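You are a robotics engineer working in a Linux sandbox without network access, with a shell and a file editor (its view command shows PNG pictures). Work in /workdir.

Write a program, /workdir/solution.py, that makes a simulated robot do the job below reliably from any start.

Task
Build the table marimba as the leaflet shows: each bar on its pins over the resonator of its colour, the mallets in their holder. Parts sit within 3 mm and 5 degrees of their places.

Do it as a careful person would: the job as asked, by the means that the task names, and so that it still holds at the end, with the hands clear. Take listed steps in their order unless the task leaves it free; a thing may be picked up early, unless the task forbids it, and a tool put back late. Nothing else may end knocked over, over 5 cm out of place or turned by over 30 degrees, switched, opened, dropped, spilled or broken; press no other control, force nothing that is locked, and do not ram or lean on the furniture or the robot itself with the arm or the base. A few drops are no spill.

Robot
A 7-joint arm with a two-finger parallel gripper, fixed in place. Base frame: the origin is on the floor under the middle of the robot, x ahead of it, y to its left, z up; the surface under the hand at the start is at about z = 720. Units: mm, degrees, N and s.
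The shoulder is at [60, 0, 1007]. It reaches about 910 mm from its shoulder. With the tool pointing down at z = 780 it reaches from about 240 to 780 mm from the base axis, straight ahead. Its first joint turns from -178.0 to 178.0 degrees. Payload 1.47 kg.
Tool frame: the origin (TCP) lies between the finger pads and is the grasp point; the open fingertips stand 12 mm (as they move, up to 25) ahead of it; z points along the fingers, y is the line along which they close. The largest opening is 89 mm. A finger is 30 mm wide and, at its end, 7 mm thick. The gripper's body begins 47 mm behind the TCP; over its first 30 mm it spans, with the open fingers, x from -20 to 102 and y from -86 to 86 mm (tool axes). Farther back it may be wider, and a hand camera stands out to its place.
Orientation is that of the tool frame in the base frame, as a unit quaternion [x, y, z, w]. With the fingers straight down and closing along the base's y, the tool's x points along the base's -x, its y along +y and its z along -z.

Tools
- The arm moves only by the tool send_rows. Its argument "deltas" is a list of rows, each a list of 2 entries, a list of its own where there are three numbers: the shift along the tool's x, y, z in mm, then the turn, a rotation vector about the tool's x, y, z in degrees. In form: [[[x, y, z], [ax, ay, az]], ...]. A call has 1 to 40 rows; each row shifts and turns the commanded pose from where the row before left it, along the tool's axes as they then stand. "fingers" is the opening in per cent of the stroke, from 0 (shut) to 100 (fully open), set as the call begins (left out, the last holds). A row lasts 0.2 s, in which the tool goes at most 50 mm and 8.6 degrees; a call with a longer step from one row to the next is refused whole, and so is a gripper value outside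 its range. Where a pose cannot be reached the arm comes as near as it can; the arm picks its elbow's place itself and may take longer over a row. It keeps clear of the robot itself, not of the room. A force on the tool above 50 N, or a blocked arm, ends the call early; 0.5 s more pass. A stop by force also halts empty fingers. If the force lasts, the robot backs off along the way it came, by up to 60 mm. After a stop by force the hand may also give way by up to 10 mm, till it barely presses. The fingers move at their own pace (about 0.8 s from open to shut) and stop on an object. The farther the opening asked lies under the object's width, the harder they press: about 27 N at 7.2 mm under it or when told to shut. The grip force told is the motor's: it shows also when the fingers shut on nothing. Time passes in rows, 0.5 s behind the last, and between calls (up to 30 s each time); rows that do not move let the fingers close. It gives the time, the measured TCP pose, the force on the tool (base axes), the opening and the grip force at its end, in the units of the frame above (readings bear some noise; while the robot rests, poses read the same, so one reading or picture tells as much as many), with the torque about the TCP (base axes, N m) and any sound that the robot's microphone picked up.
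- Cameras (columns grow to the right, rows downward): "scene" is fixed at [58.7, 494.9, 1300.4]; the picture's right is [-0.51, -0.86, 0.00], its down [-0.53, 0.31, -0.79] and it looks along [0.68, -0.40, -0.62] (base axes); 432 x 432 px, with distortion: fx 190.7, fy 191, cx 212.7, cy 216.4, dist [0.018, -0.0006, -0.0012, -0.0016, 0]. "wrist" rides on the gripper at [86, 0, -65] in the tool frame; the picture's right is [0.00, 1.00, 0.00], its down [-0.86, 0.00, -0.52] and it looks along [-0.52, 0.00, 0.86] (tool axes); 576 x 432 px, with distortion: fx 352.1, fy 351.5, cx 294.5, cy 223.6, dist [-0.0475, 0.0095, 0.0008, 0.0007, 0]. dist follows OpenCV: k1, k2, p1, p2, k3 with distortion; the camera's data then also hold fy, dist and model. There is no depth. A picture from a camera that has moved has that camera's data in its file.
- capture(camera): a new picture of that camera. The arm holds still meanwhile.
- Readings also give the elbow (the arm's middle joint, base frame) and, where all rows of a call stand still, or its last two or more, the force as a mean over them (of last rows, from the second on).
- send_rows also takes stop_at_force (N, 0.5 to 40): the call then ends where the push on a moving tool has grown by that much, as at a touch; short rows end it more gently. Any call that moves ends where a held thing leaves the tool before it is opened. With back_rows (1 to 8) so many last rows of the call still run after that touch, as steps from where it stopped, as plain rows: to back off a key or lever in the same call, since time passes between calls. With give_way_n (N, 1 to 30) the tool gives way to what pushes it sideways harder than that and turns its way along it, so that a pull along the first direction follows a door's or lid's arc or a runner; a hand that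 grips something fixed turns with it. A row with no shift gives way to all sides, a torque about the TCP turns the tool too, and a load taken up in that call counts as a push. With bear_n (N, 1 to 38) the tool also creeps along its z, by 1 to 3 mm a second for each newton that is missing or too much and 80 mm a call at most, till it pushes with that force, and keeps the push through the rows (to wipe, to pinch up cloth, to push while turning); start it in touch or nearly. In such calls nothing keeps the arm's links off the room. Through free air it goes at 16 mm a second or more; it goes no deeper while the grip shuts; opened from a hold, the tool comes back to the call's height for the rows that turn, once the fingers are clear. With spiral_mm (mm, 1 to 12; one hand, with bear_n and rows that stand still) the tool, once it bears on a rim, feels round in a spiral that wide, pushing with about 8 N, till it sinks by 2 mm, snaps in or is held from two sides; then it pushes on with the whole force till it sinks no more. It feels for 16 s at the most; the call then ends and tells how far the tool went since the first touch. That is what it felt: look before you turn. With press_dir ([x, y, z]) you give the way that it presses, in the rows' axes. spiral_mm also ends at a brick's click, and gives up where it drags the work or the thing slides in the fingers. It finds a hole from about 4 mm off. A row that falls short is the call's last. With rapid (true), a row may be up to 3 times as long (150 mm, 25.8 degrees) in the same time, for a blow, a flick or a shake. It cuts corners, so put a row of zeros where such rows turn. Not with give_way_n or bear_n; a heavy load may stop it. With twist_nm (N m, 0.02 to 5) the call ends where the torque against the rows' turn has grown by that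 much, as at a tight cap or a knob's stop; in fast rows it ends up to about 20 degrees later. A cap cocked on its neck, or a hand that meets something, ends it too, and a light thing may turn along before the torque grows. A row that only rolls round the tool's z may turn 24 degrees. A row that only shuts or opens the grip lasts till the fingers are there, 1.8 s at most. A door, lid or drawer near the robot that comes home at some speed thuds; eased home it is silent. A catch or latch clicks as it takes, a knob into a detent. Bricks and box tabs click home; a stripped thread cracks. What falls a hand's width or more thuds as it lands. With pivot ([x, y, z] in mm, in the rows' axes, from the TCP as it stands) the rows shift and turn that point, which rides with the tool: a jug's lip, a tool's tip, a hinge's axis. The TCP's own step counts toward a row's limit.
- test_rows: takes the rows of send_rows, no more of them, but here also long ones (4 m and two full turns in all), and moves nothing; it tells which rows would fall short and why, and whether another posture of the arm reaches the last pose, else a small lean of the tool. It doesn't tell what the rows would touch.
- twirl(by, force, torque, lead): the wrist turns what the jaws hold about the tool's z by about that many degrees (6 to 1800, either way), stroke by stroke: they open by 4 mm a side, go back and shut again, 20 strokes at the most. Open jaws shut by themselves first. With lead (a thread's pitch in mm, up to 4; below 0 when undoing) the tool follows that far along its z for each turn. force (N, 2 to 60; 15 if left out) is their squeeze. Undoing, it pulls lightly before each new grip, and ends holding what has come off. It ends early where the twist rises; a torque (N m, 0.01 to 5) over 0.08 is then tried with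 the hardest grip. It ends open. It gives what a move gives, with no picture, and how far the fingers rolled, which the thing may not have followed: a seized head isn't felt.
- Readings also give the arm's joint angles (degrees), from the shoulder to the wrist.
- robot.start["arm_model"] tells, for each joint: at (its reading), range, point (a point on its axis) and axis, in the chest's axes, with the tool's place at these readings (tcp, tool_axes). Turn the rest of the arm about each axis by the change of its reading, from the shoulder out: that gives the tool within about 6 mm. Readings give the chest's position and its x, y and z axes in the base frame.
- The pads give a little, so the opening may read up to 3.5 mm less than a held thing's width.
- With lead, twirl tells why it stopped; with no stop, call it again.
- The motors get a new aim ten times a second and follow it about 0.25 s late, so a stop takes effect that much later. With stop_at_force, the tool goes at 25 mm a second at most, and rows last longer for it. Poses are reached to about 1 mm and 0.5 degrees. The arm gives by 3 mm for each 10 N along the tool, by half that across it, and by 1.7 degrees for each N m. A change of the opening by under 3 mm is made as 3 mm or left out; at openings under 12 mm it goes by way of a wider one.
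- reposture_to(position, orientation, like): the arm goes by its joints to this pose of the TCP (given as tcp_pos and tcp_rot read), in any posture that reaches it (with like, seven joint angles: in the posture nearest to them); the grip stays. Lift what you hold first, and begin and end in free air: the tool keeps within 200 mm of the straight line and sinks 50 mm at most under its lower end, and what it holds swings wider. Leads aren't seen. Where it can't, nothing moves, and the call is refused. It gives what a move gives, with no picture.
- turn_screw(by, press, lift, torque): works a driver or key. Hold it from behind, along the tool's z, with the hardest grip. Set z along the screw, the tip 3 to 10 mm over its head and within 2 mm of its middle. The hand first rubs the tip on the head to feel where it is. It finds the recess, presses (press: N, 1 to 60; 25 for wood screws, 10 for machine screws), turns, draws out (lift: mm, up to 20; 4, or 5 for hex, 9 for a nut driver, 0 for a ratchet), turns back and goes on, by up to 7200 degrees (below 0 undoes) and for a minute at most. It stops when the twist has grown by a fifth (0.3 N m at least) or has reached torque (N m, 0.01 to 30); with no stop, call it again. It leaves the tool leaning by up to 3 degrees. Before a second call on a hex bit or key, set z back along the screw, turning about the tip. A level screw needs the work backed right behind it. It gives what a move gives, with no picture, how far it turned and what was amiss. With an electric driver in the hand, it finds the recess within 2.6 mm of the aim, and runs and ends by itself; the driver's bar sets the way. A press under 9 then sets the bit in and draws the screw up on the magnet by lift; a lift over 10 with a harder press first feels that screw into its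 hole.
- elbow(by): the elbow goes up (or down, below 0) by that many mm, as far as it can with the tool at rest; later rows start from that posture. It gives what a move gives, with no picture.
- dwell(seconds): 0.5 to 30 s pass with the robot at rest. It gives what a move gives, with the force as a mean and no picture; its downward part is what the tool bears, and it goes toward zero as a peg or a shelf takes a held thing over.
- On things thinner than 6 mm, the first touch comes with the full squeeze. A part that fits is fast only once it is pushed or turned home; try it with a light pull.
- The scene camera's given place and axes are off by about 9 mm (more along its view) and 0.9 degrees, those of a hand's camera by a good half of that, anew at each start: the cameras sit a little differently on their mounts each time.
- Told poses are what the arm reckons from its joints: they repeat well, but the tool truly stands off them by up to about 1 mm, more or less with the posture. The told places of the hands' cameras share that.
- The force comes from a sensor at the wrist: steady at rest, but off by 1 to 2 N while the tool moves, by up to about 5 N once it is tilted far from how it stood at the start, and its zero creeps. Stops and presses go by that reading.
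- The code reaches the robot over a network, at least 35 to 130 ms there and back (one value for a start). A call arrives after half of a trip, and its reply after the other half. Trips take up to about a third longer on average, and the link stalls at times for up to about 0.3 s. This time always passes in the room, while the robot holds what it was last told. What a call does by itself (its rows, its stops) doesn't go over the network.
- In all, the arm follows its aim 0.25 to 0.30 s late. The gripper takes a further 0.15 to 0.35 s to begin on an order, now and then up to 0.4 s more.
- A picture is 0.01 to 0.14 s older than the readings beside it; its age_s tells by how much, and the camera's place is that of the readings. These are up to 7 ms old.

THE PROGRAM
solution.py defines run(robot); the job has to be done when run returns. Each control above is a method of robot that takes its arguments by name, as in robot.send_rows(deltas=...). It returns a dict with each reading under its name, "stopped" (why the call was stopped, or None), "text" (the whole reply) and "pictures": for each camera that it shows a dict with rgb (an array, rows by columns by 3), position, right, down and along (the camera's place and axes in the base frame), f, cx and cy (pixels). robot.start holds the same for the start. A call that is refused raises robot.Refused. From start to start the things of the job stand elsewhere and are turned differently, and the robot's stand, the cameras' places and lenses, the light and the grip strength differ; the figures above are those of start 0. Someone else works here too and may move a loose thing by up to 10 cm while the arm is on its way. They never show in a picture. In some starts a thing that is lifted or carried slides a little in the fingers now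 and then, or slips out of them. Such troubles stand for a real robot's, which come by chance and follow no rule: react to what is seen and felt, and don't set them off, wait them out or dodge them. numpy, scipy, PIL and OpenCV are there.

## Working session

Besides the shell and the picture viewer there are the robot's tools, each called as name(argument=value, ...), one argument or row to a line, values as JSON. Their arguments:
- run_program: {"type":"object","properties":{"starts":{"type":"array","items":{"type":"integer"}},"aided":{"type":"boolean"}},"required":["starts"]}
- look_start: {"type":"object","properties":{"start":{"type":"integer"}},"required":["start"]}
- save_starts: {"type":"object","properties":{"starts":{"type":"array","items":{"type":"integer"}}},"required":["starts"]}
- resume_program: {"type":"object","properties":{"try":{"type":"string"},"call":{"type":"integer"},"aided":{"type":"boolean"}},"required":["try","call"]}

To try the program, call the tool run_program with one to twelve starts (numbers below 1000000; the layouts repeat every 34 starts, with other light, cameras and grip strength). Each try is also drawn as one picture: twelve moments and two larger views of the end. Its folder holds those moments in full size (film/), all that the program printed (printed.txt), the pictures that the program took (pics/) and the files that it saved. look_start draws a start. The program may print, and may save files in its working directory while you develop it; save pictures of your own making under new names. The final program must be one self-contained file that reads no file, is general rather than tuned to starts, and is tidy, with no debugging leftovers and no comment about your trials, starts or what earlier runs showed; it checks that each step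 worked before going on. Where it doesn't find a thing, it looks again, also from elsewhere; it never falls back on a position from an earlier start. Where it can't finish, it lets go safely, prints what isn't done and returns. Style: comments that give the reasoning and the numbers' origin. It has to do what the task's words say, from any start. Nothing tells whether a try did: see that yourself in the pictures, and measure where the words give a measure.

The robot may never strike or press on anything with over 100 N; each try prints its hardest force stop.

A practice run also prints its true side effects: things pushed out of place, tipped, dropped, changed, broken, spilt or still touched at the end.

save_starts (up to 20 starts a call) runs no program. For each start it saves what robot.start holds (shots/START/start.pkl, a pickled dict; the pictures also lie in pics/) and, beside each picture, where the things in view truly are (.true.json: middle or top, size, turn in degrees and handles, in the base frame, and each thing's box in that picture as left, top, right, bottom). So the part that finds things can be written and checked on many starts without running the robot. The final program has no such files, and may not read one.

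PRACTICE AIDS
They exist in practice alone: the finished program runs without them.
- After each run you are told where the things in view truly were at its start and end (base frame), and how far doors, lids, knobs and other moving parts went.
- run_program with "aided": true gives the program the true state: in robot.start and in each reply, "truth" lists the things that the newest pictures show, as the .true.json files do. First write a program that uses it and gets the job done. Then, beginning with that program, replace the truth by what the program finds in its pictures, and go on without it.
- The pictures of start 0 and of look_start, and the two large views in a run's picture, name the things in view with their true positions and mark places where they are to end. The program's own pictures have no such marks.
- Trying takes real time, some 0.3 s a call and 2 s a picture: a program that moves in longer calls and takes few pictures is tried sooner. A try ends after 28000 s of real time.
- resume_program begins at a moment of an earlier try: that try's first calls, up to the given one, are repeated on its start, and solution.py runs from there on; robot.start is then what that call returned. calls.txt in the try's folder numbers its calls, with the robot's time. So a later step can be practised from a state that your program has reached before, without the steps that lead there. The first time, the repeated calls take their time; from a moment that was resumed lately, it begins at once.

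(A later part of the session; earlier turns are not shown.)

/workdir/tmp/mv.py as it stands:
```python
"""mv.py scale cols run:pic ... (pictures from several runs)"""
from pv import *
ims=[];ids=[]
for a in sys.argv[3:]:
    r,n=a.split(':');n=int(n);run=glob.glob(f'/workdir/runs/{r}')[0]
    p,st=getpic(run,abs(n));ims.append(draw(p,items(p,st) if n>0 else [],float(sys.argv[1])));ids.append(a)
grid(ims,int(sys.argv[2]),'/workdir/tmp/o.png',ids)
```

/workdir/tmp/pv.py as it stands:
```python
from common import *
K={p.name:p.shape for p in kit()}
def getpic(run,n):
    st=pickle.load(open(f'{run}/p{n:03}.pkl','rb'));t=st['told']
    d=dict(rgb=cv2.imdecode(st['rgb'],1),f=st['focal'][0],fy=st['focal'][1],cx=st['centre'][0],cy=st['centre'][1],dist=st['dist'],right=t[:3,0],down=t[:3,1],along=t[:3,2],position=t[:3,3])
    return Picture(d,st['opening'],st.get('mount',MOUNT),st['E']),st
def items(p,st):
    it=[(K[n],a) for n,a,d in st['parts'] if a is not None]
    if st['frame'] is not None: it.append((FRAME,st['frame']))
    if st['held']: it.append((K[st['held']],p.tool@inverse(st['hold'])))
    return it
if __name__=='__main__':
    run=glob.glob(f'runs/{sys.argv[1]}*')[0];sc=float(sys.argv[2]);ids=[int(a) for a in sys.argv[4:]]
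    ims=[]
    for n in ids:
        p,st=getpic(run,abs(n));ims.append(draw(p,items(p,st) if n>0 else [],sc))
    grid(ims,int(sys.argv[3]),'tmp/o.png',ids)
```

run_program(
  starts=[34,37,39,42,45,48,51,58,63,61,57,24],
)

```text
start 34: the program ran to its end; ended at 682 s after 424 calls; force stops 0; side effects: none; picture: runs/026_start34/film.png
truly, at the start (base frame, mm): red resonator middle [713.0, 320.0, 743.0], turned -8.0 degrees; red marimba bar middle [493.0, -300.0, 742.0], turned -90.0 degrees; orange resonator middle [640.0, -245.0, 777.0], turned -90.0 degrees; orange marimba bar middle [493.0, 255.0, 742.0], turned -90.0 degrees; yellow resonator middle [728.0, 406.0, 773.0], turned -159.0 degrees; yellow marimba bar middle [493.0, 365.0, 742.0], turned -90.0 degrees; green resonator middle [679.0, -363.0, 769.0], turned 180.0 degrees; green marimba bar middle [493.0, -245.0, 742.0], turned -90.0 degrees; teal resonator middle [681.0, 233.0, 765.0], turned -103.0 degrees; teal marimba bar middle [414.0, 454.0, 737.0], turned 59.0 degrees; blue resonator middle [713.0, -261.0, 761.0], turned -30.0 degrees; blue marimba bar middle [480.0, -385.0, 740.0], turned -96.0 degrees; purple resonator middle [640.0, 365.0, 757.0], turned -90.0 degrees; purple marimba bar middle [493.0, 310.0, 742.0], turned -90.0 degrees; inlaid front panel middle [501.0, 10.0, 753.0], turned -90.0 degrees; pin rail middle [457.0, 10.0, 745.0], turned -90.0 degrees
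truly, at the end (base frame, mm): red marimba bar middle [625.0, 150.0, 870.0], turned -90.0 degrees; orange resonator middle [625.0, 105.0, 809.0], turned 0.0 degrees; orange marimba bar middle [625.0, 105.0, 870.0], turned -90.0 degrees; yellow resonator middle [626.0, 60.0, 813.0], turned -90.0 degrees; yellow marimba bar middle [626.0, 60.0, 870.0], turned -90.0 degrees; green resonator middle [626.0, 14.0, 817.0], turned 0.0 degrees; green marimba bar middle [626.0, 15.0, 870.0], turned -90.0 degrees; teal resonator middle [625.0, -30.0, 821.0], turned 90.0 degrees; teal marimba bar middle [625.0, -30.0, 870.0], turned -90.0 degrees; blue resonator middle [625.0, -75.0, 825.0], turned -90.0 degrees; blue marimba bar middle [626.0, -75.0, 870.0], turned 90.0 degrees; purple resonator middle [626.0, -120.0, 829.0], turned 180.0 degrees; purple marimba bar middle [626.0, -120.0, 870.0], turned -90.0 degrees; inlaid front panel middle [559.0, 15.0, 820.0], turned -90.0 degrees; pin rail middle [585.0, 16.0, 866.0], turned 94.0 degrees; marimba mallet middle [600.0, -180.0, 857.0], turned -30.0 degrees
The marimba is built.

start 37: the program ran to its end; ended at 784 s after 468 calls; force stops 0; side effects: none; picture: runs/026_start37/film.png
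truly, at the start (base frame, mm): red resonator middle [627.0, 314.0, 742.0], turned 38.0 degrees; red marimba bar middle [393.0, -300.0, 742.0], turned -90.0 degrees; orange resonator middle [606.0, -340.0, 777.0], turned -161.0 degrees; orange marimba bar middle [393.0, 255.0, 742.0], turned -90.0 degrees; yellow resonator middle [597.0, 505.0, 734.0], turned 160.0 degrees; yellow marimba bar middle [492.0, 464.0, 734.0], turned 5.0 degrees; green resonator middle [540.0, -355.0, 769.0], turned -90.0 degrees; green marimba bar middle [393.0, -245.0, 742.0], turned -90.0 degrees; teal resonator middle [604.0, 235.0, 765.0], turned 89.0 degrees; teal marimba bar middle [381.0, 467.0, 732.0], turned 97.0 degrees; blue resonator middle [540.0, -300.0, 761.0], turned -90.0 degrees; blue marimba bar middle [433.0, -369.0, 742.0], turned 83.0 degrees; purple resonator middle [629.0, 387.0, 757.0], turned 83.0 degrees; purple marimba bar middle [393.0, 310.0, 742.0], turned -90.0 degrees; inlaid front panel middle [401.0, 10.0, 753.0], turned -90.0 degrees; pin rail middle [357.0, 10.0, 745.0], turned -90.0 degrees
truly, at the end (base frame, mm): red resonator middle [525.0, 150.0, 805.0], turned 0.0 degrees; red marimba bar middle [526.0, 150.0, 870.0], turned -90.0 degrees; orange marimba bar middle [526.0, 105.0, 870.0], turned -90.0 degrees; yellow resonator middle [525.0, 60.0, 813.0], turned -1.0 degrees; yellow marimba bar middle [526.0, 60.0, 870.0], turned -90.0 degrees; green resonator middle [526.0, 15.0, 817.0], turned 0.0 degrees; green marimba bar middle [525.0, 15.0, 870.0], turned -90.0 degrees; teal resonator middle [526.0, -30.0, 821.0], turned -90.0 degrees; teal marimba bar middle [527.0, -30.0, 870.0], turned 90.0 degrees; blue resonator middle [525.0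, -76.0, 825.0], turned 180.0 degrees; blue marimba bar middle [526.0, -75.0, 870.0], turned -90.0 degrees; purple resonator middle [525.0, -120.0, 829.0], turned 0.0 degrees; purple marimba bar middle [526.0, -120.0, 870.0], turned -90.0 degrees; inlaid front panel middle [460.0, 15.0, 820.0], turned -90.0 degrees; pin rail middle [486.0, 15.0, 866.0], turned -87.0 degrees; marimba mallet middle [500.0, -180.0, 857.0], turned 31.0 degrees
The marimba is built.

start 39: the program ran to its end; ended at 796 s after 487 calls; force stops 0; side effects: none; picture: runs/026_start39/film.png
truly, at the start (base frame, mm): red resonator middle [673.0, 346.0, 742.0], turned 76.0 degrees; red marimba bar middle [443.0, -250.0, 742.0], turned -90.0 degrees; orange resonator middle [643.0, -214.0, 777.0], turned 162.0 degrees; orange marimba bar middle [443.0, 305.0, 742.0], turned -90.0 degrees; yellow resonator middle [586.0, 555.0, 734.0], turned -83.0 degrees; yellow marimba bar middle [443.0, 415.0, 742.0], turned -90.0 degrees; green resonator middle [542.0, -299.0, 769.0], turned 101.0 degrees; green marimba bar middle [443.0, -195.0, 742.0], turned -90.0 degrees; teal resonator middle [670.0, 276.0, 765.0], turned 87.0 degrees; teal marimba bar middle [403.0, 532.0, 732.0], turned -128.0 degrees; blue resonator middle [633.0, -275.0, 761.0], turned -109.0 degrees; blue marimba bar middle [353.0, -306.0, 736.0], turned 79.0 degrees; purple resonator middle [670.0, 451.0, 757.0], turned 43.0 degrees; purple marimba bar middle [443.0, 360.0, 742.0], turned -90.0 degrees; inlaid front panel middle [451.0, 60.0, 753.0], turned -90.0 degrees; pin rail middle [331.0, 18.0, 736.0], turned 90.0 degrees
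truly, at the end (base frame, mm): red resonator middle [575.0, 200.0, 805.0], turned 0.0 degrees; red marimba bar middle [575.0, 200.0, 870.0], turned -90.0 degrees; orange marimba bar middle [575.0, 155.0, 870.0], turned -90.0 degrees; yellow resonator middle [575.0, 110.0, 813.0], turned 90.0 degrees; yellow marimba bar middle [575.0, 110.0, 870.0], turned -90.0 degrees; green resonator middle [575.0, 65.0, 817.0], turned 180.0 degrees; green marimba bar middle [575.0, 65.0, 870.0], turned -90.0 degrees; teal resonator middle [575.0, 20.0, 821.0], turned 90.0 degrees; teal marimba bar middle [576.0, 20.0, 870.0], turned 90.0 degrees; blue resonator middle [575.0, -25.0, 825.0], turned 180.0 degrees; blue marimba bar middle [576.0, -25.0, 870.0], turned 90.0 degrees; purple resonator middle [575.0, -70.0, 829.0], turned -90.0 degrees; purple marimba bar middle [575.0, -70.0, 870.0], turned -90.0 degrees; inlaid front panel middle [509.0, 65.0, 820.0], turned -90.0 degrees; pin rail middle [535.0, 65.0, 866.0], turned 94.0 degrees; marimba mallet middle [550.0, -130.0, 857.0], turned 0.0 degrees
rail: the rail slipped out of the fingers
rail: the fingers met something on their way to the rail
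The marimba is built.

start 42: the program ran to its end; ended at 855 s after 459 calls; force stops 0; side effects: none; picture: runs/026_start42/film.png
truly, at the start (base frame, mm): red resonator middle [704.0, 297.0, 746.0], turned -174.0 degrees; red marimba bar middle [493.0, -250.0, 742.0], turned -90.0 degrees; orange resonator middle [596.0, -187.0, 777.0], turned -82.0 degrees; orange marimba bar middle [493.0, 305.0, 742.0], turned -90.0 degrees; yellow resonator middle [726.0, 487.0, 773.0], turned 161.0 degrees; yellow marimba bar middle [400.0, 424.0, 735.0], turned 4.0 degrees; green resonator middle [714.0, -228.0, 769.0], turned -110.0 degrees; green marimba bar middle [493.0, -195.0, 742.0], turned -90.0 degrees; teal resonator middle [640.0, 305.0, 765.0], turned -90.0 degrees; teal marimba bar middle [520.0, 498.0, 740.0], turned -111.0 degrees; blue resonator middle [691.0, -338.0, 761.0], turned 167.0 degrees; blue marimba bar middle [493.0, -305.0, 742.0], turned -90.0 degrees; purple resonator middle [640.0, 415.0, 757.0], turned -90.0 degrees; purple marimba bar middle [530.0, 389.0, 742.0], turned 41.0 degrees; inlaid front panel middle [501.0, 60.0, 753.0], turned -90.0 degrees; pin rail middle [457.0, 60.0, 745.0], turned -90.0 degrees
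truly, at the end (base frame, mm): red resonator middle [625.0, 200.0, 805.0], turned 89.0 degrees; red marimba bar middle [493.0, -250.0, 742.0], turned -90.0 degrees; orange resonator middle [625.0, 155.0, 809.0], turned 0.0 degrees; orange marimba bar middle [493.0, 305.0, 742.0], turned -90.0 degrees; yellow resonator middle [625.0, 111.0, 813.0], turned 180.0 degrees; yellow marimba bar middle [400.0, 424.0, 735.0], turned 4.0 degrees; green resonator middle [625.0, 65.0, 817.0], turned 0.0 degrees; green marimba bar middle [493.0, -195.0, 742.0], turned -90.0 degrees; teal resonator middle [625.0, 20.0, 821.0], turned -90.0 degrees; teal marimba bar middle [520.0, 499.0, 740.0], turned -111.0 degrees; blue resonator middle [685.0, -421.0, 755.0], turned -158.0 degrees; blue marimba bar middle [493.0, -305.0, 742.0], turned -90.0 degrees; purple resonator middle [625.0, -70.0, 829.0], turned 180.0 degrees; purple marimba bar middle [530.0, 389.0, 742.0], turned 41.0 degrees; inlaid front panel middle [501.0, 60.0, 753.0], turned -90.0 degrees; pin rail middle [457.0, 60.0, 745.0], turned -90.0 degrees
blue resonator: the blue resonator slipped out of the fingers
blue resonator: the blue resonator is not to be seen
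blue resonator: the blue resonator is not to be seen
blue resonator: the blue resonator is not to be seen
blue resonator: the blue resonator is not to be seen
blue resonator: the blue resonator is not to be seen
Stopped: a step of the leaflet could not be finished
Not done: blue resonator, panel, rail, rail, red bar, orange bar, yellow bar, green bar, teal bar, blue bar, purple bar, mallet, mallet

start 45: the program ran to its end; ended at 732 s after 466 calls; force stops 0; side effects: none; picture: runs/026_start45/film.png
truly, at the start (base frame, mm): red resonator middle [540.0, 260.0, 781.0], turned -90.0 degrees; red marimba bar middle [393.0, -350.0, 742.0], turned -90.0 degrees; orange resonator middle [591.0, -342.0, 777.0], turned -57.0 degrees; orange marimba bar middle [277.0, 305.0, 730.0], turned 177.0 degrees; yellow resonator middle [587.0, 461.0, 734.0], turned 168.0 degrees; yellow marimba bar middle [433.0, 176.0, 740.0], turned -92.0 degrees; green resonator middle [611.0, -281.0, 769.0], turned -162.0 degrees; green marimba bar middle [393.0, -295.0, 742.0], turned -90.0 degrees; teal resonator middle [617.0, 220.0, 765.0], turned 172.0 degrees; teal marimba bar middle [454.0, 396.0, 739.0], turned 56.0 degrees; blue resonator middle [591.0, -437.0, 761.0], turned 71.0 degrees; blue marimba bar middle [377.0, -433.0, 740.0], turned 39.0 degrees; purple resonator middle [624.0, 375.0, 757.0], turned 111.0 degrees; purple marimba bar middle [367.0, 264.0, 740.0], turned 36.0 degrees; inlaid front panel middle [401.0, -40.0, 753.0], turned -90.0 degrees; pin rail middle [357.0, -40.0, 745.0], turned -90.0 degrees
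truly, at the end (base frame, mm): red resonator middle [525.0, 100.0, 805.0], turned 0.0 degrees; red marimba bar middle [526.0, 100.0, 870.0], turned -90.0 degrees; orange resonator middle [525.0, 55.0, 809.0], turned 90.0 degrees; orange marimba bar middle [525.0, 55.0, 870.0], turned 90.0 degrees; yellow resonator middle [525.0, 10.0, 813.0], turned 180.0 degrees; yellow marimba bar middle [433.0, 176.0, 740.0], turned -92.0 degrees; green resonator middle [525.0, -35.0, 817.0], turned -90.0 degrees; green marimba bar middle [525.0, -35.0, 870.0], turned -90.0 degrees; teal resonator middle [525.0, -80.0, 821.0], turned 90.0 degrees; teal marimba bar middle [454.0, 397.0, 739.0], turned 54.0 degrees; blue resonator middle [525.0, -125.0, 825.0], turned -90.0 degrees; blue marimba bar middle [378.0, -433.0, 740.0], turned 39.0 degrees; purple resonator middle [526.0, -170.0, 829.0], turned 0.0 degrees; purple marimba bar middle [367.0, 264.0, 740.0], turned 36.0 degrees; inlaid front panel middle [460.0, -35.0, 820.0], turned -90.0 degrees; pin rail middle [565.0, -35.0, 866.0], turned 87.0 degrees
yellow resonator: the fingers did not close on the yellow resonator as they should
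yellow bar: the hand finds no room to take the yellow bar
yellow bar: the hand finds no room to take the yellow bar
yellow bar: the hand finds no room to take the yellow bar
yellow bar: the hand finds no room to take the yellow bar
yellow bar: the hand finds no room to take the yellow bar
yellow bar: the hand finds no room to take the yellow bar
Stopped: a step of the leaflet could not be finished
Not done: yellow bar, teal bar, blue bar, purple bar, mallet, mallet

start 48: the program ran to its end; ended at 736 s after 447 calls; force stops 0; side effects: none; picture: runs/026_start48/film.png
truly, at the start (base frame, mm): red resonator middle [642.0, 368.0, 743.0], turned -170.0 degrees; red marimba bar middle [443.0, -250.0, 742.0], turned -90.0 degrees; orange resonator middle [590.0, -195.0, 777.0], turned -90.0 degrees; orange marimba bar middle [443.0, 305.0, 742.0], turned -90.0 degrees; yellow resonator middle [657.0, 503.0, 773.0], turned -58.0 degrees; yellow marimba bar middle [443.0, 415.0, 742.0], turned -90.0 degrees; green resonator middle [590.0, -305.0, 769.0], turned -90.0 degrees; green marimba bar middle [443.0, -195.0, 742.0], turned -90.0 degrees; teal resonator middle [590.0, 305.0, 765.0], turned -90.0 degrees; teal marimba bar middle [412.0, 513.0, 732.0], turned 91.0 degrees; blue resonator middle [668.0, -247.0, 761.0], turned -140.0 degrees; blue marimba bar middle [377.0, -333.0, 735.0], turned 60.0 degrees; purple resonator middle [590.0, 415.0, 757.0], turned -90.0 degrees; purple marimba bar middle [443.0, 360.0, 742.0], turned -90.0 degrees; inlaid front panel middle [451.0, 60.0, 753.0], turned -90.0 degrees; pin rail middle [407.0, 60.0, 745.0], turned -90.0 degrees
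truly, at the end (base frame, mm): red resonator middle [575.0, 199.0, 805.0], turned 0.0 degrees; red marimba bar middle [576.0, 200.0, 870.0], turned -90.0 degrees; orange resonator middle [575.0, 155.0, 809.0], turned 0.0 degrees; orange marimba bar middle [575.0, 155.0, 870.0], turned -90.0 degrees; yellow resonator middle [575.0, 110.0, 813.0], turned 0.0 degrees; yellow marimba bar middle [576.0, 110.0, 870.0], turned -90.0 degrees; green resonator middle [576.0, 65.0, 817.0], turned 90.0 degrees; green marimba bar middle [576.0, 65.0, 870.0], turned -90.0 degrees; teal resonator middle [575.0, 20.0, 821.0], turned -90.0 degrees; teal marimba bar middle [576.0, 20.0, 870.0], turned 90.0 degrees; blue resonator middle [576.0, -25.0, 825.0], turned 180.0 degrees; blue marimba bar middle [576.0, -25.0, 870.0], turned 90.0 degrees; purple resonator middle [575.0, -70.0, 829.0], turned -180.0 degrees; purple marimba bar middle [576.0, -70.0, 870.0], turned -90.0 degrees; inlaid front panel middle [510.0, 64.0, 820.0], turned -90.0 degrees; pin rail middle [535.0, 64.0, 866.0], turned -86.0 degrees
red resonator: there is no free way
The marimba is built.

start 51: the program ran to its end; ended at 730 s after 444 calls; force stops 0; side effects: none; picture: runs/026_start51/film.png
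truly, at the start (base frame, mm): red resonator middle [656.0, 327.0, 743.0], turned 164.0 degrees; red marimba bar middle [443.0, -300.0, 742.0], turned -90.0 degrees; orange resonator middle [644.0, -303.0, 777.0], turned 83.0 degrees; orange marimba bar middle [443.0, 255.0, 742.0], turned -90.0 degrees; yellow resonator middle [590.0, 420.0, 773.0], turned -90.0 degrees; yellow marimba bar middle [443.0, 365.0, 742.0], turned -90.0 degrees; green resonator middle [536.0, -365.0, 769.0], turned 61.0 degrees; green marimba bar middle [443.0, -245.0, 742.0], turned -90.0 degrees; teal resonator middle [715.0, 247.0, 737.0], turned 87.0 degrees; teal marimba bar middle [411.0, 487.0, 732.0], turned -150.0 degrees; blue marimba bar middle [407.0, -391.0, 740.0], turned -118.0 degrees; purple resonator middle [639.0, 446.0, 757.0], turned -21.0 degrees; purple marimba bar middle [494.0, 318.0, 742.0], turned -96.0 degrees; inlaid front panel middle [451.0, 10.0, 753.0], turned -90.0 degrees; pin rail middle [407.0, 10.0, 745.0], turned -90.0 degrees; marimba mallet middle [590.0, -415.0, 808.0], turned -90.0 degrees
truly, at the end (base frame, mm): red resonator middle [576.0, 149.0, 805.0], turned 0.0 degrees; red marimba bar middle [576.0, 150.0, 870.0], turned -90.0 degrees; orange resonator middle [576.0, 105.0, 809.0], turned 180.0 degrees; orange marimba bar middle [576.0, 105.0, 870.0], turned -90.0 degrees; yellow marimba bar middle [576.0, 60.0, 870.0], turned -90.0 degrees; green resonator middle [575.0, 15.0, 817.0], turned 90.0 degrees; green marimba bar middle [575.0, 15.0, 870.0], turned -90.0 degrees; teal resonator middle [575.0, -30.0, 821.0], turned 179.0 degrees; teal marimba bar middle [576.0, -30.0, 870.0], turned 90.0 degrees; blue resonator middle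 [575.0, -75.0, 825.0], turned -90.0 degrees; blue marimba bar middle [576.0, -75.0, 870.0], turned -90.0 degrees; purple resonator middle [576.0, -120.0, 829.0], turned -180.0 degrees; purple marimba bar middle [576.0, -121.0, 870.0], turned -90.0 degrees; inlaid front panel middle [509.0, 15.0, 820.0], turned -90.0 degrees; pin rail middle [615.0, 14.0, 866.0], turned -93.0 degrees; marimba mallet middle [601.0, -181.0, 857.0], turned -61.0 degrees
The marimba is built.

start 58: the program ran to its end; ended at 806 s after 461 calls; force stops 0; side effects: none; picture: runs/026_start58/film.png
truly, at the start (base frame, mm): red resonator middle [712.0, 272.0, 743.0], turned -175.0 degrees; red marimba bar middle [479.0, -351.0, 742.0], turned 99.0 degrees; orange resonator middle [640.0, -295.0, 777.0], turned -90.0 degrees; orange marimba bar middle [444.0, 218.0, 742.0], turned 60.0 degrees; yellow resonator middle [732.0, 376.0, 773.0], turned -68.0 degrees; yellow marimba bar middle [493.0, 315.0, 742.0], turned -90.0 degrees; green resonator middle [599.0, -354.0, 769.0], turned 149.0 degrees; green marimba bar middle [493.0, -295.0, 742.0], turned -90.0 degrees; teal resonator middle [725.0, 194.0, 765.0], turned 107.0 degrees; teal marimba bar middle [435.0, 445.0, 726.0], turned 118.0 degrees; blue resonator middle [704.0, -332.0, 761.0], turned 171.0 degrees; blue marimba bar middle [461.0, -425.0, 741.0], turned 81.0 degrees; purple resonator middle [640.0, 315.0, 757.0], turned -90.0 degrees; purple marimba bar middle [609.0, 429.0, 726.0], turned 83.0 degrees; inlaid front panel middle [501.0, -40.0, 753.0], turned -90.0 degrees; pin rail middle [457.0, -40.0, 745.0], turned -90.0 degrees
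truly, at the end (base frame, mm): red marimba bar middle [625.0, 100.0, 870.0], turned 90.0 degrees; orange marimba bar middle [625.0, 55.0, 870.0], turned 90.0 degrees; yellow resonator middle [625.0, 10.0, 813.0], turned 0.0 degrees; yellow marimba bar middle [626.0, 10.0, 870.0], turned -90.0 degrees; green resonator middle [626.0, -35.0, 817.0], turned 90.0 degrees; green marimba bar middle [626.0, -35.0, 870.0], turned -90.0 degrees; teal resonator middle [625.0, -80.0, 821.0], turned 0.0 degrees; teal marimba bar middle [626.0, -80.0, 870.0], turned 90.0 degrees; blue resonator middle [625.0, -126.0, 825.0], turned 90.0 degrees; blue marimba bar middle [625.0, -125.0, 870.0], turned -90.0 degrees; purple resonator middle [625.0, -170.0, 829.0], turned 180.0 degrees; purple marimba bar middle [626.0, -171.0, 870.0], turned 90.0 degrees; inlaid front panel middle [560.0, -36.0, 820.0], turned -90.0 degrees; pin rail middle [665.0, -35.0, 866.0], turned 86.0 degrees; marimba mallet middle [650.0, -230.0, 857.0], turned -92.0 degrees; pin rail middle [585.0, -35.0, 866.0], turned -87.0 degrees
teal bar: the teal bar slipped out of the fingers
The marimba is built.

start 63: the program ran to its end; ended at 784 s after 470 calls; force stops 0; side effects: none; picture: runs/026_start63/film.png
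truly, at the start (base frame, mm): red resonator middle [613.0, 233.0, 772.0], turned -56.0 degrees; red marimba bar middle [443.0, -350.0, 742.0], turned -90.0 degrees; orange resonator middle [642.0, -291.0, 777.0], turned -17.0 degrees; orange marimba bar middle [374.0, 194.0, 739.0], turned 92.0 degrees; yellow resonator middle [653.0, 399.0, 773.0], turned -33.0 degrees; yellow marimba bar middle [443.0, 315.0, 742.0], turned -90.0 degrees; green resonator middle [527.0, -406.0, 769.0], turned -151.0 degrees; green marimba bar middle [443.0, -295.0, 742.0], turned -90.0 degrees; teal resonator middle [649.0, 195.0, 765.0], turned -107.0 degrees; teal marimba bar middle [372.0, 427.0, 736.0], turned -134.0 degrees; blue resonator middle [651.0, -369.0, 761.0], turned 137.0 degrees; blue marimba bar middle [422.0, -432.0, 740.0], turned 67.0 degrees; purple resonator middle [713.0, 136.0, 737.0], turned -94.0 degrees; purple marimba bar middle [443.0, 260.0, 742.0], turned -90.0 degrees; inlaid front panel middle [451.0, -40.0, 753.0], turned -90.0 degrees; pin rail middle [407.0, -40.0, 745.0], turned -90.0 degrees
truly, at the end (base frame, mm): red marimba bar middle [575.0, 100.0, 870.0], turned -90.0 degrees; orange marimba bar middle [575.0, 55.0, 870.0], turned 90.0 degrees; yellow marimba bar middle [575.0, 10.0, 870.0], turned -90.0 degrees; green resonator middle [576.0, -35.0, 817.0], turned 180.0 degrees; green marimba bar middle [576.0, -35.0, 870.0], turned -90.0 degrees; teal resonator middle [575.0, -80.0, 821.0], turned 90.0 degrees; teal marimba bar middle [576.0, -80.0, 870.0], turned 90.0 degrees; blue resonator middle [575.0, -126.0, 825.0], turned 90.0 degrees; blue marimba bar middle [575.0, -125.0, 870.0], turned -90.0 degrees; purple resonator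 middle [575.0, -170.0, 829.0], turned 90.0 degrees; purple marimba bar middle [576.0, -170.0, 870.0], turned -90.0 degrees; inlaid front panel middle [510.0, -36.0, 820.0], turned -90.0 degrees; pin rail middle [536.0, -35.0, 866.0], turned -87.0 degrees; marimba mallet middle [550.0, -230.0, 857.0], turned 30.0 degrees; pin rail middle [615.0, -36.0, 866.0], turned 87.0 degrees; marimba mallet middle [601.0, -231.0, 857.0], turned -89.0 degrees
The marimba is built.

start 61: the program ran to its end; ended at 361 s after 196 calls; force stops 0; side effects: none; picture: runs/026_start61/film.png
truly, at the start (base frame, mm): red resonator middle [507.0, 209.0, 748.0], turned 1.0 degrees; red marimba bar middle [343.0, -300.0, 742.0], turned -90.0 degrees; orange resonator middle [542.0, -250.0, 777.0], turned -129.0 degrees; orange marimba bar middle [343.0, 255.0, 742.0], turned -90.0 degrees; yellow resonator middle [568.0, 431.0, 773.0], turned 172.0 degrees; yellow marimba bar middle [335.0, 490.0, 726.0], turned -101.0 degrees; green resonator middle [449.0, -365.0, 769.0], turned 43.0 degrees; green marimba bar middle [343.0, -245.0, 742.0], turned -90.0 degrees; teal resonator middle [553.0, 284.0, 765.0], turned -7.0 degrees; teal marimba bar middle [343.0, 420.0, 742.0], turned -90.0 degrees; blue resonator middle [534.0, -325.0, 761.0], turned -179.0 degrees; blue marimba bar middle [343.0, -355.0, 742.0], turned -90.0 degrees; purple resonator middle [490.0, 365.0, 757.0], turned -90.0 degrees; purple marimba bar middle [292.0, 345.0, 742.0], turned -110.0 degrees; inlaid front panel middle [351.0, 10.0, 753.0], turned -90.0 degrees; pin rail middle [307.0, 10.0, 745.0], turned -90.0 degrees
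truly, at the end (base frame, mm): red resonator middle [505.0, 219.0, 743.0], turned -176.0 degrees; red marimba bar middle [343.0, -300.0, 742.0], turned -90.0 degrees; orange resonator middle [476.0, 105.0, 809.0], turned -90.0 degrees; orange marimba bar middle [343.0, 255.0, 742.0], turned -90.0 degrees; yellow resonator middle [476.0, 60.0, 813.0], turned -180.0 degrees; yellow marimba bar middle [335.0, 490.0, 726.0], turned -101.0 degrees; green resonator middle [475.0, 15.0, 817.0], turned -90.0 degrees; green marimba bar middle [343.0, -245.0, 742.0], turned -90.0 degrees; teal resonator middle [476.0, -30.0, 821.0], turned -90.0 degrees; teal marimba bar middle [343.0, 420.0, 742.0], turned -90.0 degrees; blue resonator middle [476.0, -75.0, 825.0], turned 90.0 degrees; blue marimba bar middle [343.0, -355.0, 742.0], turned -90.0 degrees; purple resonator middle [475.0, -120.0, 829.0], turned 180.0 degrees; purple marimba bar middle [292.0, 345.0, 742.0], turned -110.0 degrees; inlaid front panel middle [351.0, 10.0, 753.0], turned -90.0 degrees; pin rail middle [307.0, 10.0, 745.0], turned -90.0 degrees
red resonator: the red resonator slipped out of the fingers
red resonator: the hand finds no room to take the red resonator
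red resonator: the hand finds no room to take the red resonator
red resonator: the hand finds no room to take the red resonator
red resonator: the hand finds no room to take the red resonator
red resonator: the hand finds no room to take the red resonator
Stopped: a step of the leaflet could not be finished
Not done: red resonator, panel, rail, rail, red bar, orange bar, yellow bar, green bar, teal bar, blue bar, purple bar, mallet, mallet

start 57: the program ran to its end; ended at 412 s after 212 calls; force stops 0; side effects: none; picture: runs/026_start57/film.png
truly, at the start (base frame, mm): red resonator middle [633.0, 314.0, 743.0], turned 9.0 degrees; red marimba bar middle [443.0, -300.0, 742.0], turned -90.0 degrees; orange resonator middle [654.0, -318.0, 777.0], turned 60.0 degrees; orange marimba bar middle [443.0, 255.0, 742.0], turned -90.0 degrees; yellow resonator middle [590.0, 420.0, 773.0], turned -90.0 degrees; yellow marimba bar middle [443.0, 365.0, 742.0], turned -90.0 degrees; green resonator middle [590.0, -355.0, 769.0], turned -90.0 degrees; green marimba bar middle [478.0, -251.0, 742.0], turned -95.0 degrees; teal resonator middle [632.0, 239.0, 765.0], turned -13.0 degrees; teal marimba bar middle [434.0, 459.0, 737.0], turned 124.0 degrees; blue resonator middle [638.0, -368.0, 761.0], turned -90.0 degrees; blue marimba bar middle [443.0, -355.0, 742.0], turned -90.0 degrees; purple resonator middle [669.0, 521.0, 734.0], turned -109.0 degrees; purple marimba bar middle [443.0, 310.0, 742.0], turned -90.0 degrees; inlaid front panel middle [451.0, 10.0, 753.0], turned -90.0 degrees; pin rail middle [407.0, 10.0, 745.0], turned -90.0 degrees
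truly, at the end (base frame, mm): red resonator middle [575.0, 150.0, 805.0], turned 0.0 degrees; red marimba bar middle [443.0, -300.0, 742.0], turned -90.0 degrees; orange resonator middle [575.0, 105.0, 809.0], turned 180.0 degrees; orange marimba bar middle [443.0, 255.0, 742.0], turned -90.0 degrees; yellow resonator middle [575.0, 60.0, 813.0], turned 0.0 degrees; yellow marimba bar middle [443.0, 365.0, 742.0], turned -90.0 degrees; green resonator middle [575.0, 15.0, 817.0], turned 90.0 degrees; green marimba bar middle [478.0, -251.0, 742.0], turned -95.0 degrees; teal resonator middle [575.0, -30.0, 821.0], turned 180.0 degrees; teal marimba bar middle [434.0, 460.0, 737.0], turned 124.0 degrees; blue resonator middle [575.0, -75.0, 825.0], turned -90.0 degrees; blue marimba bar middle [443.0, -355.0, 742.0], turned -90.0 degrees; purple resonator middle [669.0, 521.0, 734.0], turned -109.0 degrees; purple marimba bar middle [443.0, 310.0, 742.0], turned -90.0 degrees; inlaid front panel middle [451.0, 10.0, 753.0], turned -90.0 degrees; pin rail middle [407.0, 10.0, 745.0], turned -90.0 degrees
purple resonator: the hand finds no room to take the purple resonator
purple resonator: the hand finds no room to take the purple resonator
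purple resonator: the hand finds no room to take the purple resonator
purple resonator: the hand finds no room to take the purple resonator
purple resonator: the hand finds no room to take the purple resonator
purple resonator: the hand finds no room to take the purple resonator
Stopped: a step of the leaflet could not be finished
Not done: purple resonator, panel, rail, rail, red bar, orange bar, yellow bar, green bar, teal bar, blue bar, purple bar, mallet, mallet

start 24: the program ran to its end; ended at 732 s after 441 calls; force stops 0; side effects: none; picture: runs/026_start24/film.png
truly, at the start (base frame, mm): red resonator middle [712.0, 272.0, 743.0], turned -175.0 degrees; red marimba bar middle [479.0, -351.0, 742.0], turned 99.0 degrees; orange resonator middle [640.0, -295.0, 777.0], turned -90.0 degrees; orange marimba bar middle [444.0, 218.0, 742.0], turned 60.0 degrees; yellow resonator middle [732.0, 376.0, 773.0], turned -68.0 degrees; yellow marimba bar middle [493.0, 315.0, 742.0], turned -90.0 degrees; green resonator middle [599.0, -354.0, 769.0], turned 149.0 degrees; green marimba bar middle [493.0, -295.0, 742.0], turned -90.0 degrees; teal resonator middle [725.0, 194.0, 765.0], turned 107.0 degrees; teal marimba bar middle [435.0, 445.0, 726.0], turned 118.0 degrees; blue resonator middle [704.0, -332.0, 761.0], turned 171.0 degrees; blue marimba bar middle [461.0, -425.0, 741.0], turned 81.0 degrees; purple resonator middle [640.0, 315.0, 757.0], turned -90.0 degrees; purple marimba bar middle [609.0, 429.0, 726.0], turned 83.0 degrees; inlaid front panel middle [501.0, -40.0, 753.0], turned -90.0 degrees; pin rail middle [457.0, -40.0, 745.0], turned -90.0 degrees
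truly, at the end (base frame, mm): red marimba bar middle [625.0, 100.0, 870.0], turned 90.0 degrees; orange marimba bar middle [625.0, 55.0, 870.0], turned 90.0 degrees; yellow resonator middle [625.0, 10.0, 813.0], turned 0.0 degrees; yellow marimba bar middle [625.0, 10.0, 870.0], turned -90.0 degrees; green resonator middle [625.0, -36.0, 817.0], turned 90.0 degrees; green marimba bar middle [625.0, -35.0, 870.0], turned -90.0 degrees; teal resonator middle [625.0, -80.0, 821.0], turned 0.0 degrees; teal marimba bar middle [626.0, -81.0, 870.0], turned 90.0 degrees; blue resonator middle [625.0, -125.0, 825.0], turned 90.0 degrees; blue marimba bar middle [626.0, -125.0, 870.0], turned -90.0 degrees; purple resonator middle [625.0, -170.0, 829.0], turned 180.0 degrees; purple marimba bar middle [626.0, -171.0, 870.0], turned 90.0 degrees; inlaid front panel middle [559.0, -36.0, 820.0], turned -90.0 degrees; pin rail middle [585.0, -36.0, 866.0], turned -87.0 degrees; marimba mallet middle [650.0, -230.0, 857.0], turned -89.0 degrees; pin rail middle [665.0, -35.0, 866.0], turned 87.0 degrees
The marimba is built.
```

```bash
cd /workdir; export OMP_NUM_THREADS=1 OPENBLAS_NUM_THREADS=1; for r in 42 45 61 57; do echo == $r; sed 's/  */ /g' runs/026_start$r/log.txt | grep -n " ! [lpta]\|cost\|pic" | sed 's/ lag.*//; s/ hold.*//' | awk '/ ! /{f++} {a[NR]=$0} f==1&&!d{d=NR} END{for(i=(d>5?d-5:1);i<d+12;i++) printf "%s; ", a[i]}' | cut -c1-900; echo; done; grep -h REFUSED runs/026*/log.txt | sed 's/^\[[0-9]*\] *//' | cut -c1-200 | sort | uniq -c | sort -rn | head -5
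```

```text
== 42
40:[154] pic 19; 43:[168] pic 20; 46:[178] pic 21; 48:[178] BLUE RESONATOR [ 691. -337. 794.] cost 2.7 w32/46 tilt 10/10 drop 0 final True; 49:[186] pic 22; 53:[196] ! travel the blue resonator slipped out of the fingers; 54:[196] ! line_up the blue resonator slipped out of the fingers; 55:[196] ! put the blue resonator slipped out of the fingers; 56:[196] PURPLE RESONATOR [639. 416. 786.] cost 2.0 w32/46 tilt 10/10 drop 0 final True; 57:[204] pic 23; 61:[217] pic 24; 64:[226] pic 25; 66:[226] RED RESONATOR [698. 350. 744.] cost 23.7 w14/28 tilt 41/50 drop 0 final False; 67:[236] pic 26; 74:[254] pic 27; 77:[262] pic 28; 79:[262] RED RESONATOR [575. 548. 736.] cost 8.2 w32/46 tilt 38/50 drop 10 final True; 

== 45
1:[4] pic 1; 2:[7] pic 2; 3:[10] pic 3; 4:[12] pic 4; 5:[16] pic 5; 6:[16] ! travel there is no free way; 55:[38] ! travel there is no free way; 56:[38] ! travel there is no free way; 57:[39] pic 6; 58:[44] pic 7; 59:[45] pic 8; 60:[48] pic 9; 63:[48] RED RESONATOR [539. 260. 833.] cost 2.0 w32/46 tilt 0/0 drop 0 final True; 64:[76] pic 10; 67:[89] pic 11; 70:[100] pic 12; 72:[100] ORANGE RESONATOR [ 590. -341. 825.] cost 2.0 w32/46 tilt 0/0 drop 0 final True; 

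== 61
1:[4] pic 1; 2:[7] pic 2; 3:[10] pic 3; 4:[12] pic 4; 5:[14] pic 5; 6:[14] ! travel there is no free way; 7:[14] ! travel there is no free way; 8:[14] ! travel there is no free way; 9:[18] pic 6; 10:[22] pic 7; 11:[23] pic 8; 12:[26] pic 9; 15:[26] ORANGE RESONATOR [ 542. -250. 827.] cost 1.8 w32/46 tilt 0/0 drop 0 final True; 16:[54] pic 10; 19:[66] pic 11; 22:[77] pic 12; 24:[77] YELLOW RESONATOR [568. 431. 819.] cost 1.8 w32/46 tilt 0/0 drop 0 final True; 

== 57
67:[243] RED RESONATOR [525. 495. 737.] cost 10.5 w32/39 tilt 38/50 drop 15 final True; 68:[245] pic 29; 71:[256] pic 30; 73:[258] pic 31; 76:[268] pic 32; 78:[268] ! prepare the hand finds no room to take the purple resonator; 79:[268] ! approach the hand finds no room to take the purple resonator; 80:[275] pic 33; 81:[279] pic 34; 82:[283] pic 35; 89:[288] pic 36; 90:[295] pic 37; 92:[295] ! prepare the hand finds no room to take the purple resonator; 93:[295] ! approach the hand finds no room to take the purple resonator; 94:[302] pic 38; 95:[305] pic 39; 96:[310] pic 40; 

     40 REFUSED it found no way there; nothing moved
```

```bash
cd /workdir; export OMP_NUM_THREADS=1 OPENBLAS_NUM_THREADS=1; for r in 42 45 61 57; do sed 's/  */ /g' runs/026_start$r/log.txt | grep "pic" | tail -26 | sed 's/ lag.*//' | tr '\n' ' '; echo; done; sed 's/  */ /g' runs/026_start61/log.txt | grep -A12 "RED RES" | head -16 | cut -c1-140; python tmp/mv.py 0.75 3 026_start42:-22 026_start42:-39 026_start45:-4 026_start45:-3 026_start61:-31 026_start57:-36
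```

```text
[762] pic 155 [765] pic 156 [770] pic 157 [772] pic 158 [774] pic 159 [778] pic 160 [787] pic 161 [790] pic 162 [792] pic 163 [795] pic 164 [798] pic 165 [802] pic 166 [804] pic 167 [808] pic 168 [818] pic 169 [821] pic 170 [822] pic 171 [825] pic 172 [830] pic 173 [832] pic 174 [834] pic 175 [836] pic 176 [845] pic 177 [849] pic 178 [854] pic 179 [855] cpu 148 pictures 179 
[640] pic 83 [643] pic 84 [648] pic 85 [651] pic 86 [656] pic 87 [659] pic 88 [664] pic 89 [667] pic 90 [670] pic 91 [674] pic 92 [678] pic 93 [682] pic 94 [685] pic 95 [688] pic 96 [693] pic 97 [696] pic 98 [701] pic 99 [704] pic 100 [707] pic 101 [712] pic 102 [715] pic 103 [719] pic 104 [722] pic 105 [726] pic 106 [730] pic 107 [732] cpu 70 pictures 107 
[261] pic 32 [265] pic 33 [270] pic 34 [273] pic 35 [278] pic 36 [281] pic 37 [286] pic 38 [290] pic 39 [294] pic 40 [298] pic 41 [301] pic 42 [306] pic 43 [311] pic 44 [314] pic 45 [319] pic 46 [322] pic 47 [326] pic 48 [331] pic 49 [335] pic 50 [339] pic 51 [342] pic 52 [347] pic 53 [352] pic 54 [355] pic 55 [360] pic 56 [361] cpu 55 pictures 56 
[288] pic 36 [295] pic 37 [302] pic 38 [305] pic 39 [310] pic 40 [314] pic 41 [320] pic 42 [326] pic 43 [330] pic 44 [334] pic 45 [338] pic 46 [345] pic 47 [351] pic 48 [355] pic 49 [359] pic 50 [363] pic 51 [369] pic 52 [376] pic 53 [379] pic 54 [384] pic 55 [388] pic 56 [395] pic 57 [402] pic 58 [406] pic 59 [410] pic 60 [412] cpu 61 pictures 60 
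[231] RED RESONATOR [455. 208. 746.] cost 15.6 w14/28 tilt 11/10 drop 0 final False hold [-39.17 -14.02 -6.75]
[239] pic 28 lag [ 0.16 0.36 0.1 -0.07 -0.09 0.15] q [ 14. 9. 22. 126. -18. 50. -44.]
[239] approach: moved [ 0.23 1.01 -0.14 -0.2 0.41 -0.14]
[246] stop: stopped in row 5: the held thing left the tool; the commanded pose is now the measured one F [0.2, -0.1, 0.1] T [0.01, 0.03, -0.
[246] ! take the red resonator slipped out of the fingers
[249] pic 29 lag [-0.27 -0.09 -0.11 -0.21 -0.12 -0.02] q [ 27. -40. 0. 147. -18. 49. -26.]
[253] pic 30 lag [-0.21 -0.09 0.19 0.03 -0.21 0.2 ] q [ -15. -25. -2. 132. 23. 75. -160.]
[257] pic 31 lag [ 0.1 -0.1 0.77 -0.26 0.13 -0. ] q [-31. -37. -0. 142. 18. 54. 24.]
[257] sits orange resonator 3 edges 0.98 n 207 [ 0.47 0.03 0.08 -0. -0.02 0.16]
[257] sits yellow resonator 3 edges 0.97 n 213 [ 0.58 -0.32 0.06 -0. -0.01 0.31]
[257] sits green resonator 3 edges 0.98 n 191 [ 0.43 0.25 0.08 -0. -0.02 -0.09]
[257] sits teal resonator 3 edges 0.98 n 171 [ 0.63 0.15 0.09 -0. -0.02 -0.1 ]
[257] sits blue resonator 3 edges 0.98 n 174 [ 0.59 -0.32 0.1 0. -0. 0.08]
```

View /workdir/tmp/o.png

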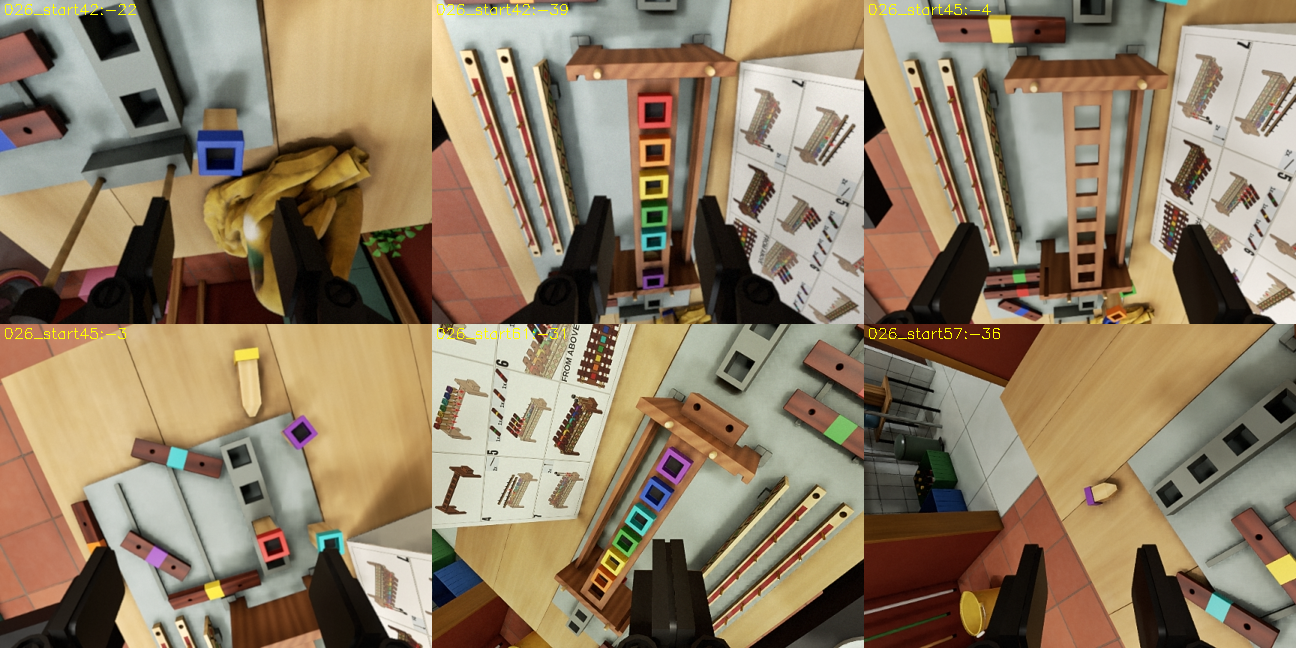

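```bash
cd /workdir; export OMP_NUM_THREADS=1 OPENBLAS_NUM_THREADS=1; sed 's/  */ /g' runs/026_start42/log.txt | grep "pic\|not to be" | sed -n '30,52p' | sed 's/ lag.*q/ /' | tr '\n' ' '; python tmp/mv.py 0.75 3 026_start42:-34 026_start42:-35 026_start42:-42 026_start42:-43 026_start61:28 026_start61:-32
```

```text
[286] pic 30  [ 38. 61. -2. 32. -41. 115. -61.] [296] pic 31  [ 38. 60. -2. 38. -40. 111. -58.] [300] pic 32  [ 25. -7. -1. 121. -19. 42. -27.] [303] pic 33  [ 14. 2. -20. 107. 26. 70. -152.] [308] pic 34  [-11. -13. -3. 124. 10. 43. 42.] [311] pic 35  [-28. -4. 3. 123. -40. 33. 111.] [316] pic 36  [ -19. -3. -13. 121. 42. 38. -118.] [324] pic 37  [ 41. 6. 7. 104. -32. 50. 66.] [327] pic 38  [ 35. 31. 2. 71. 11. 61. -37.] [328] pic 39  [ 25. 15. -3. 89. -3. 70. -67.] [331] pic 40  [ 2. 2. -8. 108. 26. 69. -152.] [335] pic 41  [ 11. -32. 0. 144. -7. 43. 15.] [337] pic 42  [-6. 9. -4. 98. 4. 67. 79.] [339] pic 43  [-23. 14. -1. 92. -16. 61. 53.] [343] pic 44  [-33. -13. -2. 125. 25. 40. -51.] [352] pic 45  [ 43. -10. 4. 125. -33. 30. 45.] [355] pic 46  [ 35. 25. 2. 76. 15. 63. -64.] [357] pic 47  [ 27. 11. -2. 91. -4. 74. -90.] [359] pic 48  [ 2. -11. -2. 114. 13. 70. -163.] [362] pic 49  [ -9. -36. -1. 144. 33. 58. -80.] [365] pic 50  [-12. -20. 0. 138. 14. 32. 46.] [367] pic 51  [-31. -6. -2. 120. 7. 36. 9.] [370] pic 52  [-47. -13. -2. 122. 43. 60. -95.] 
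```

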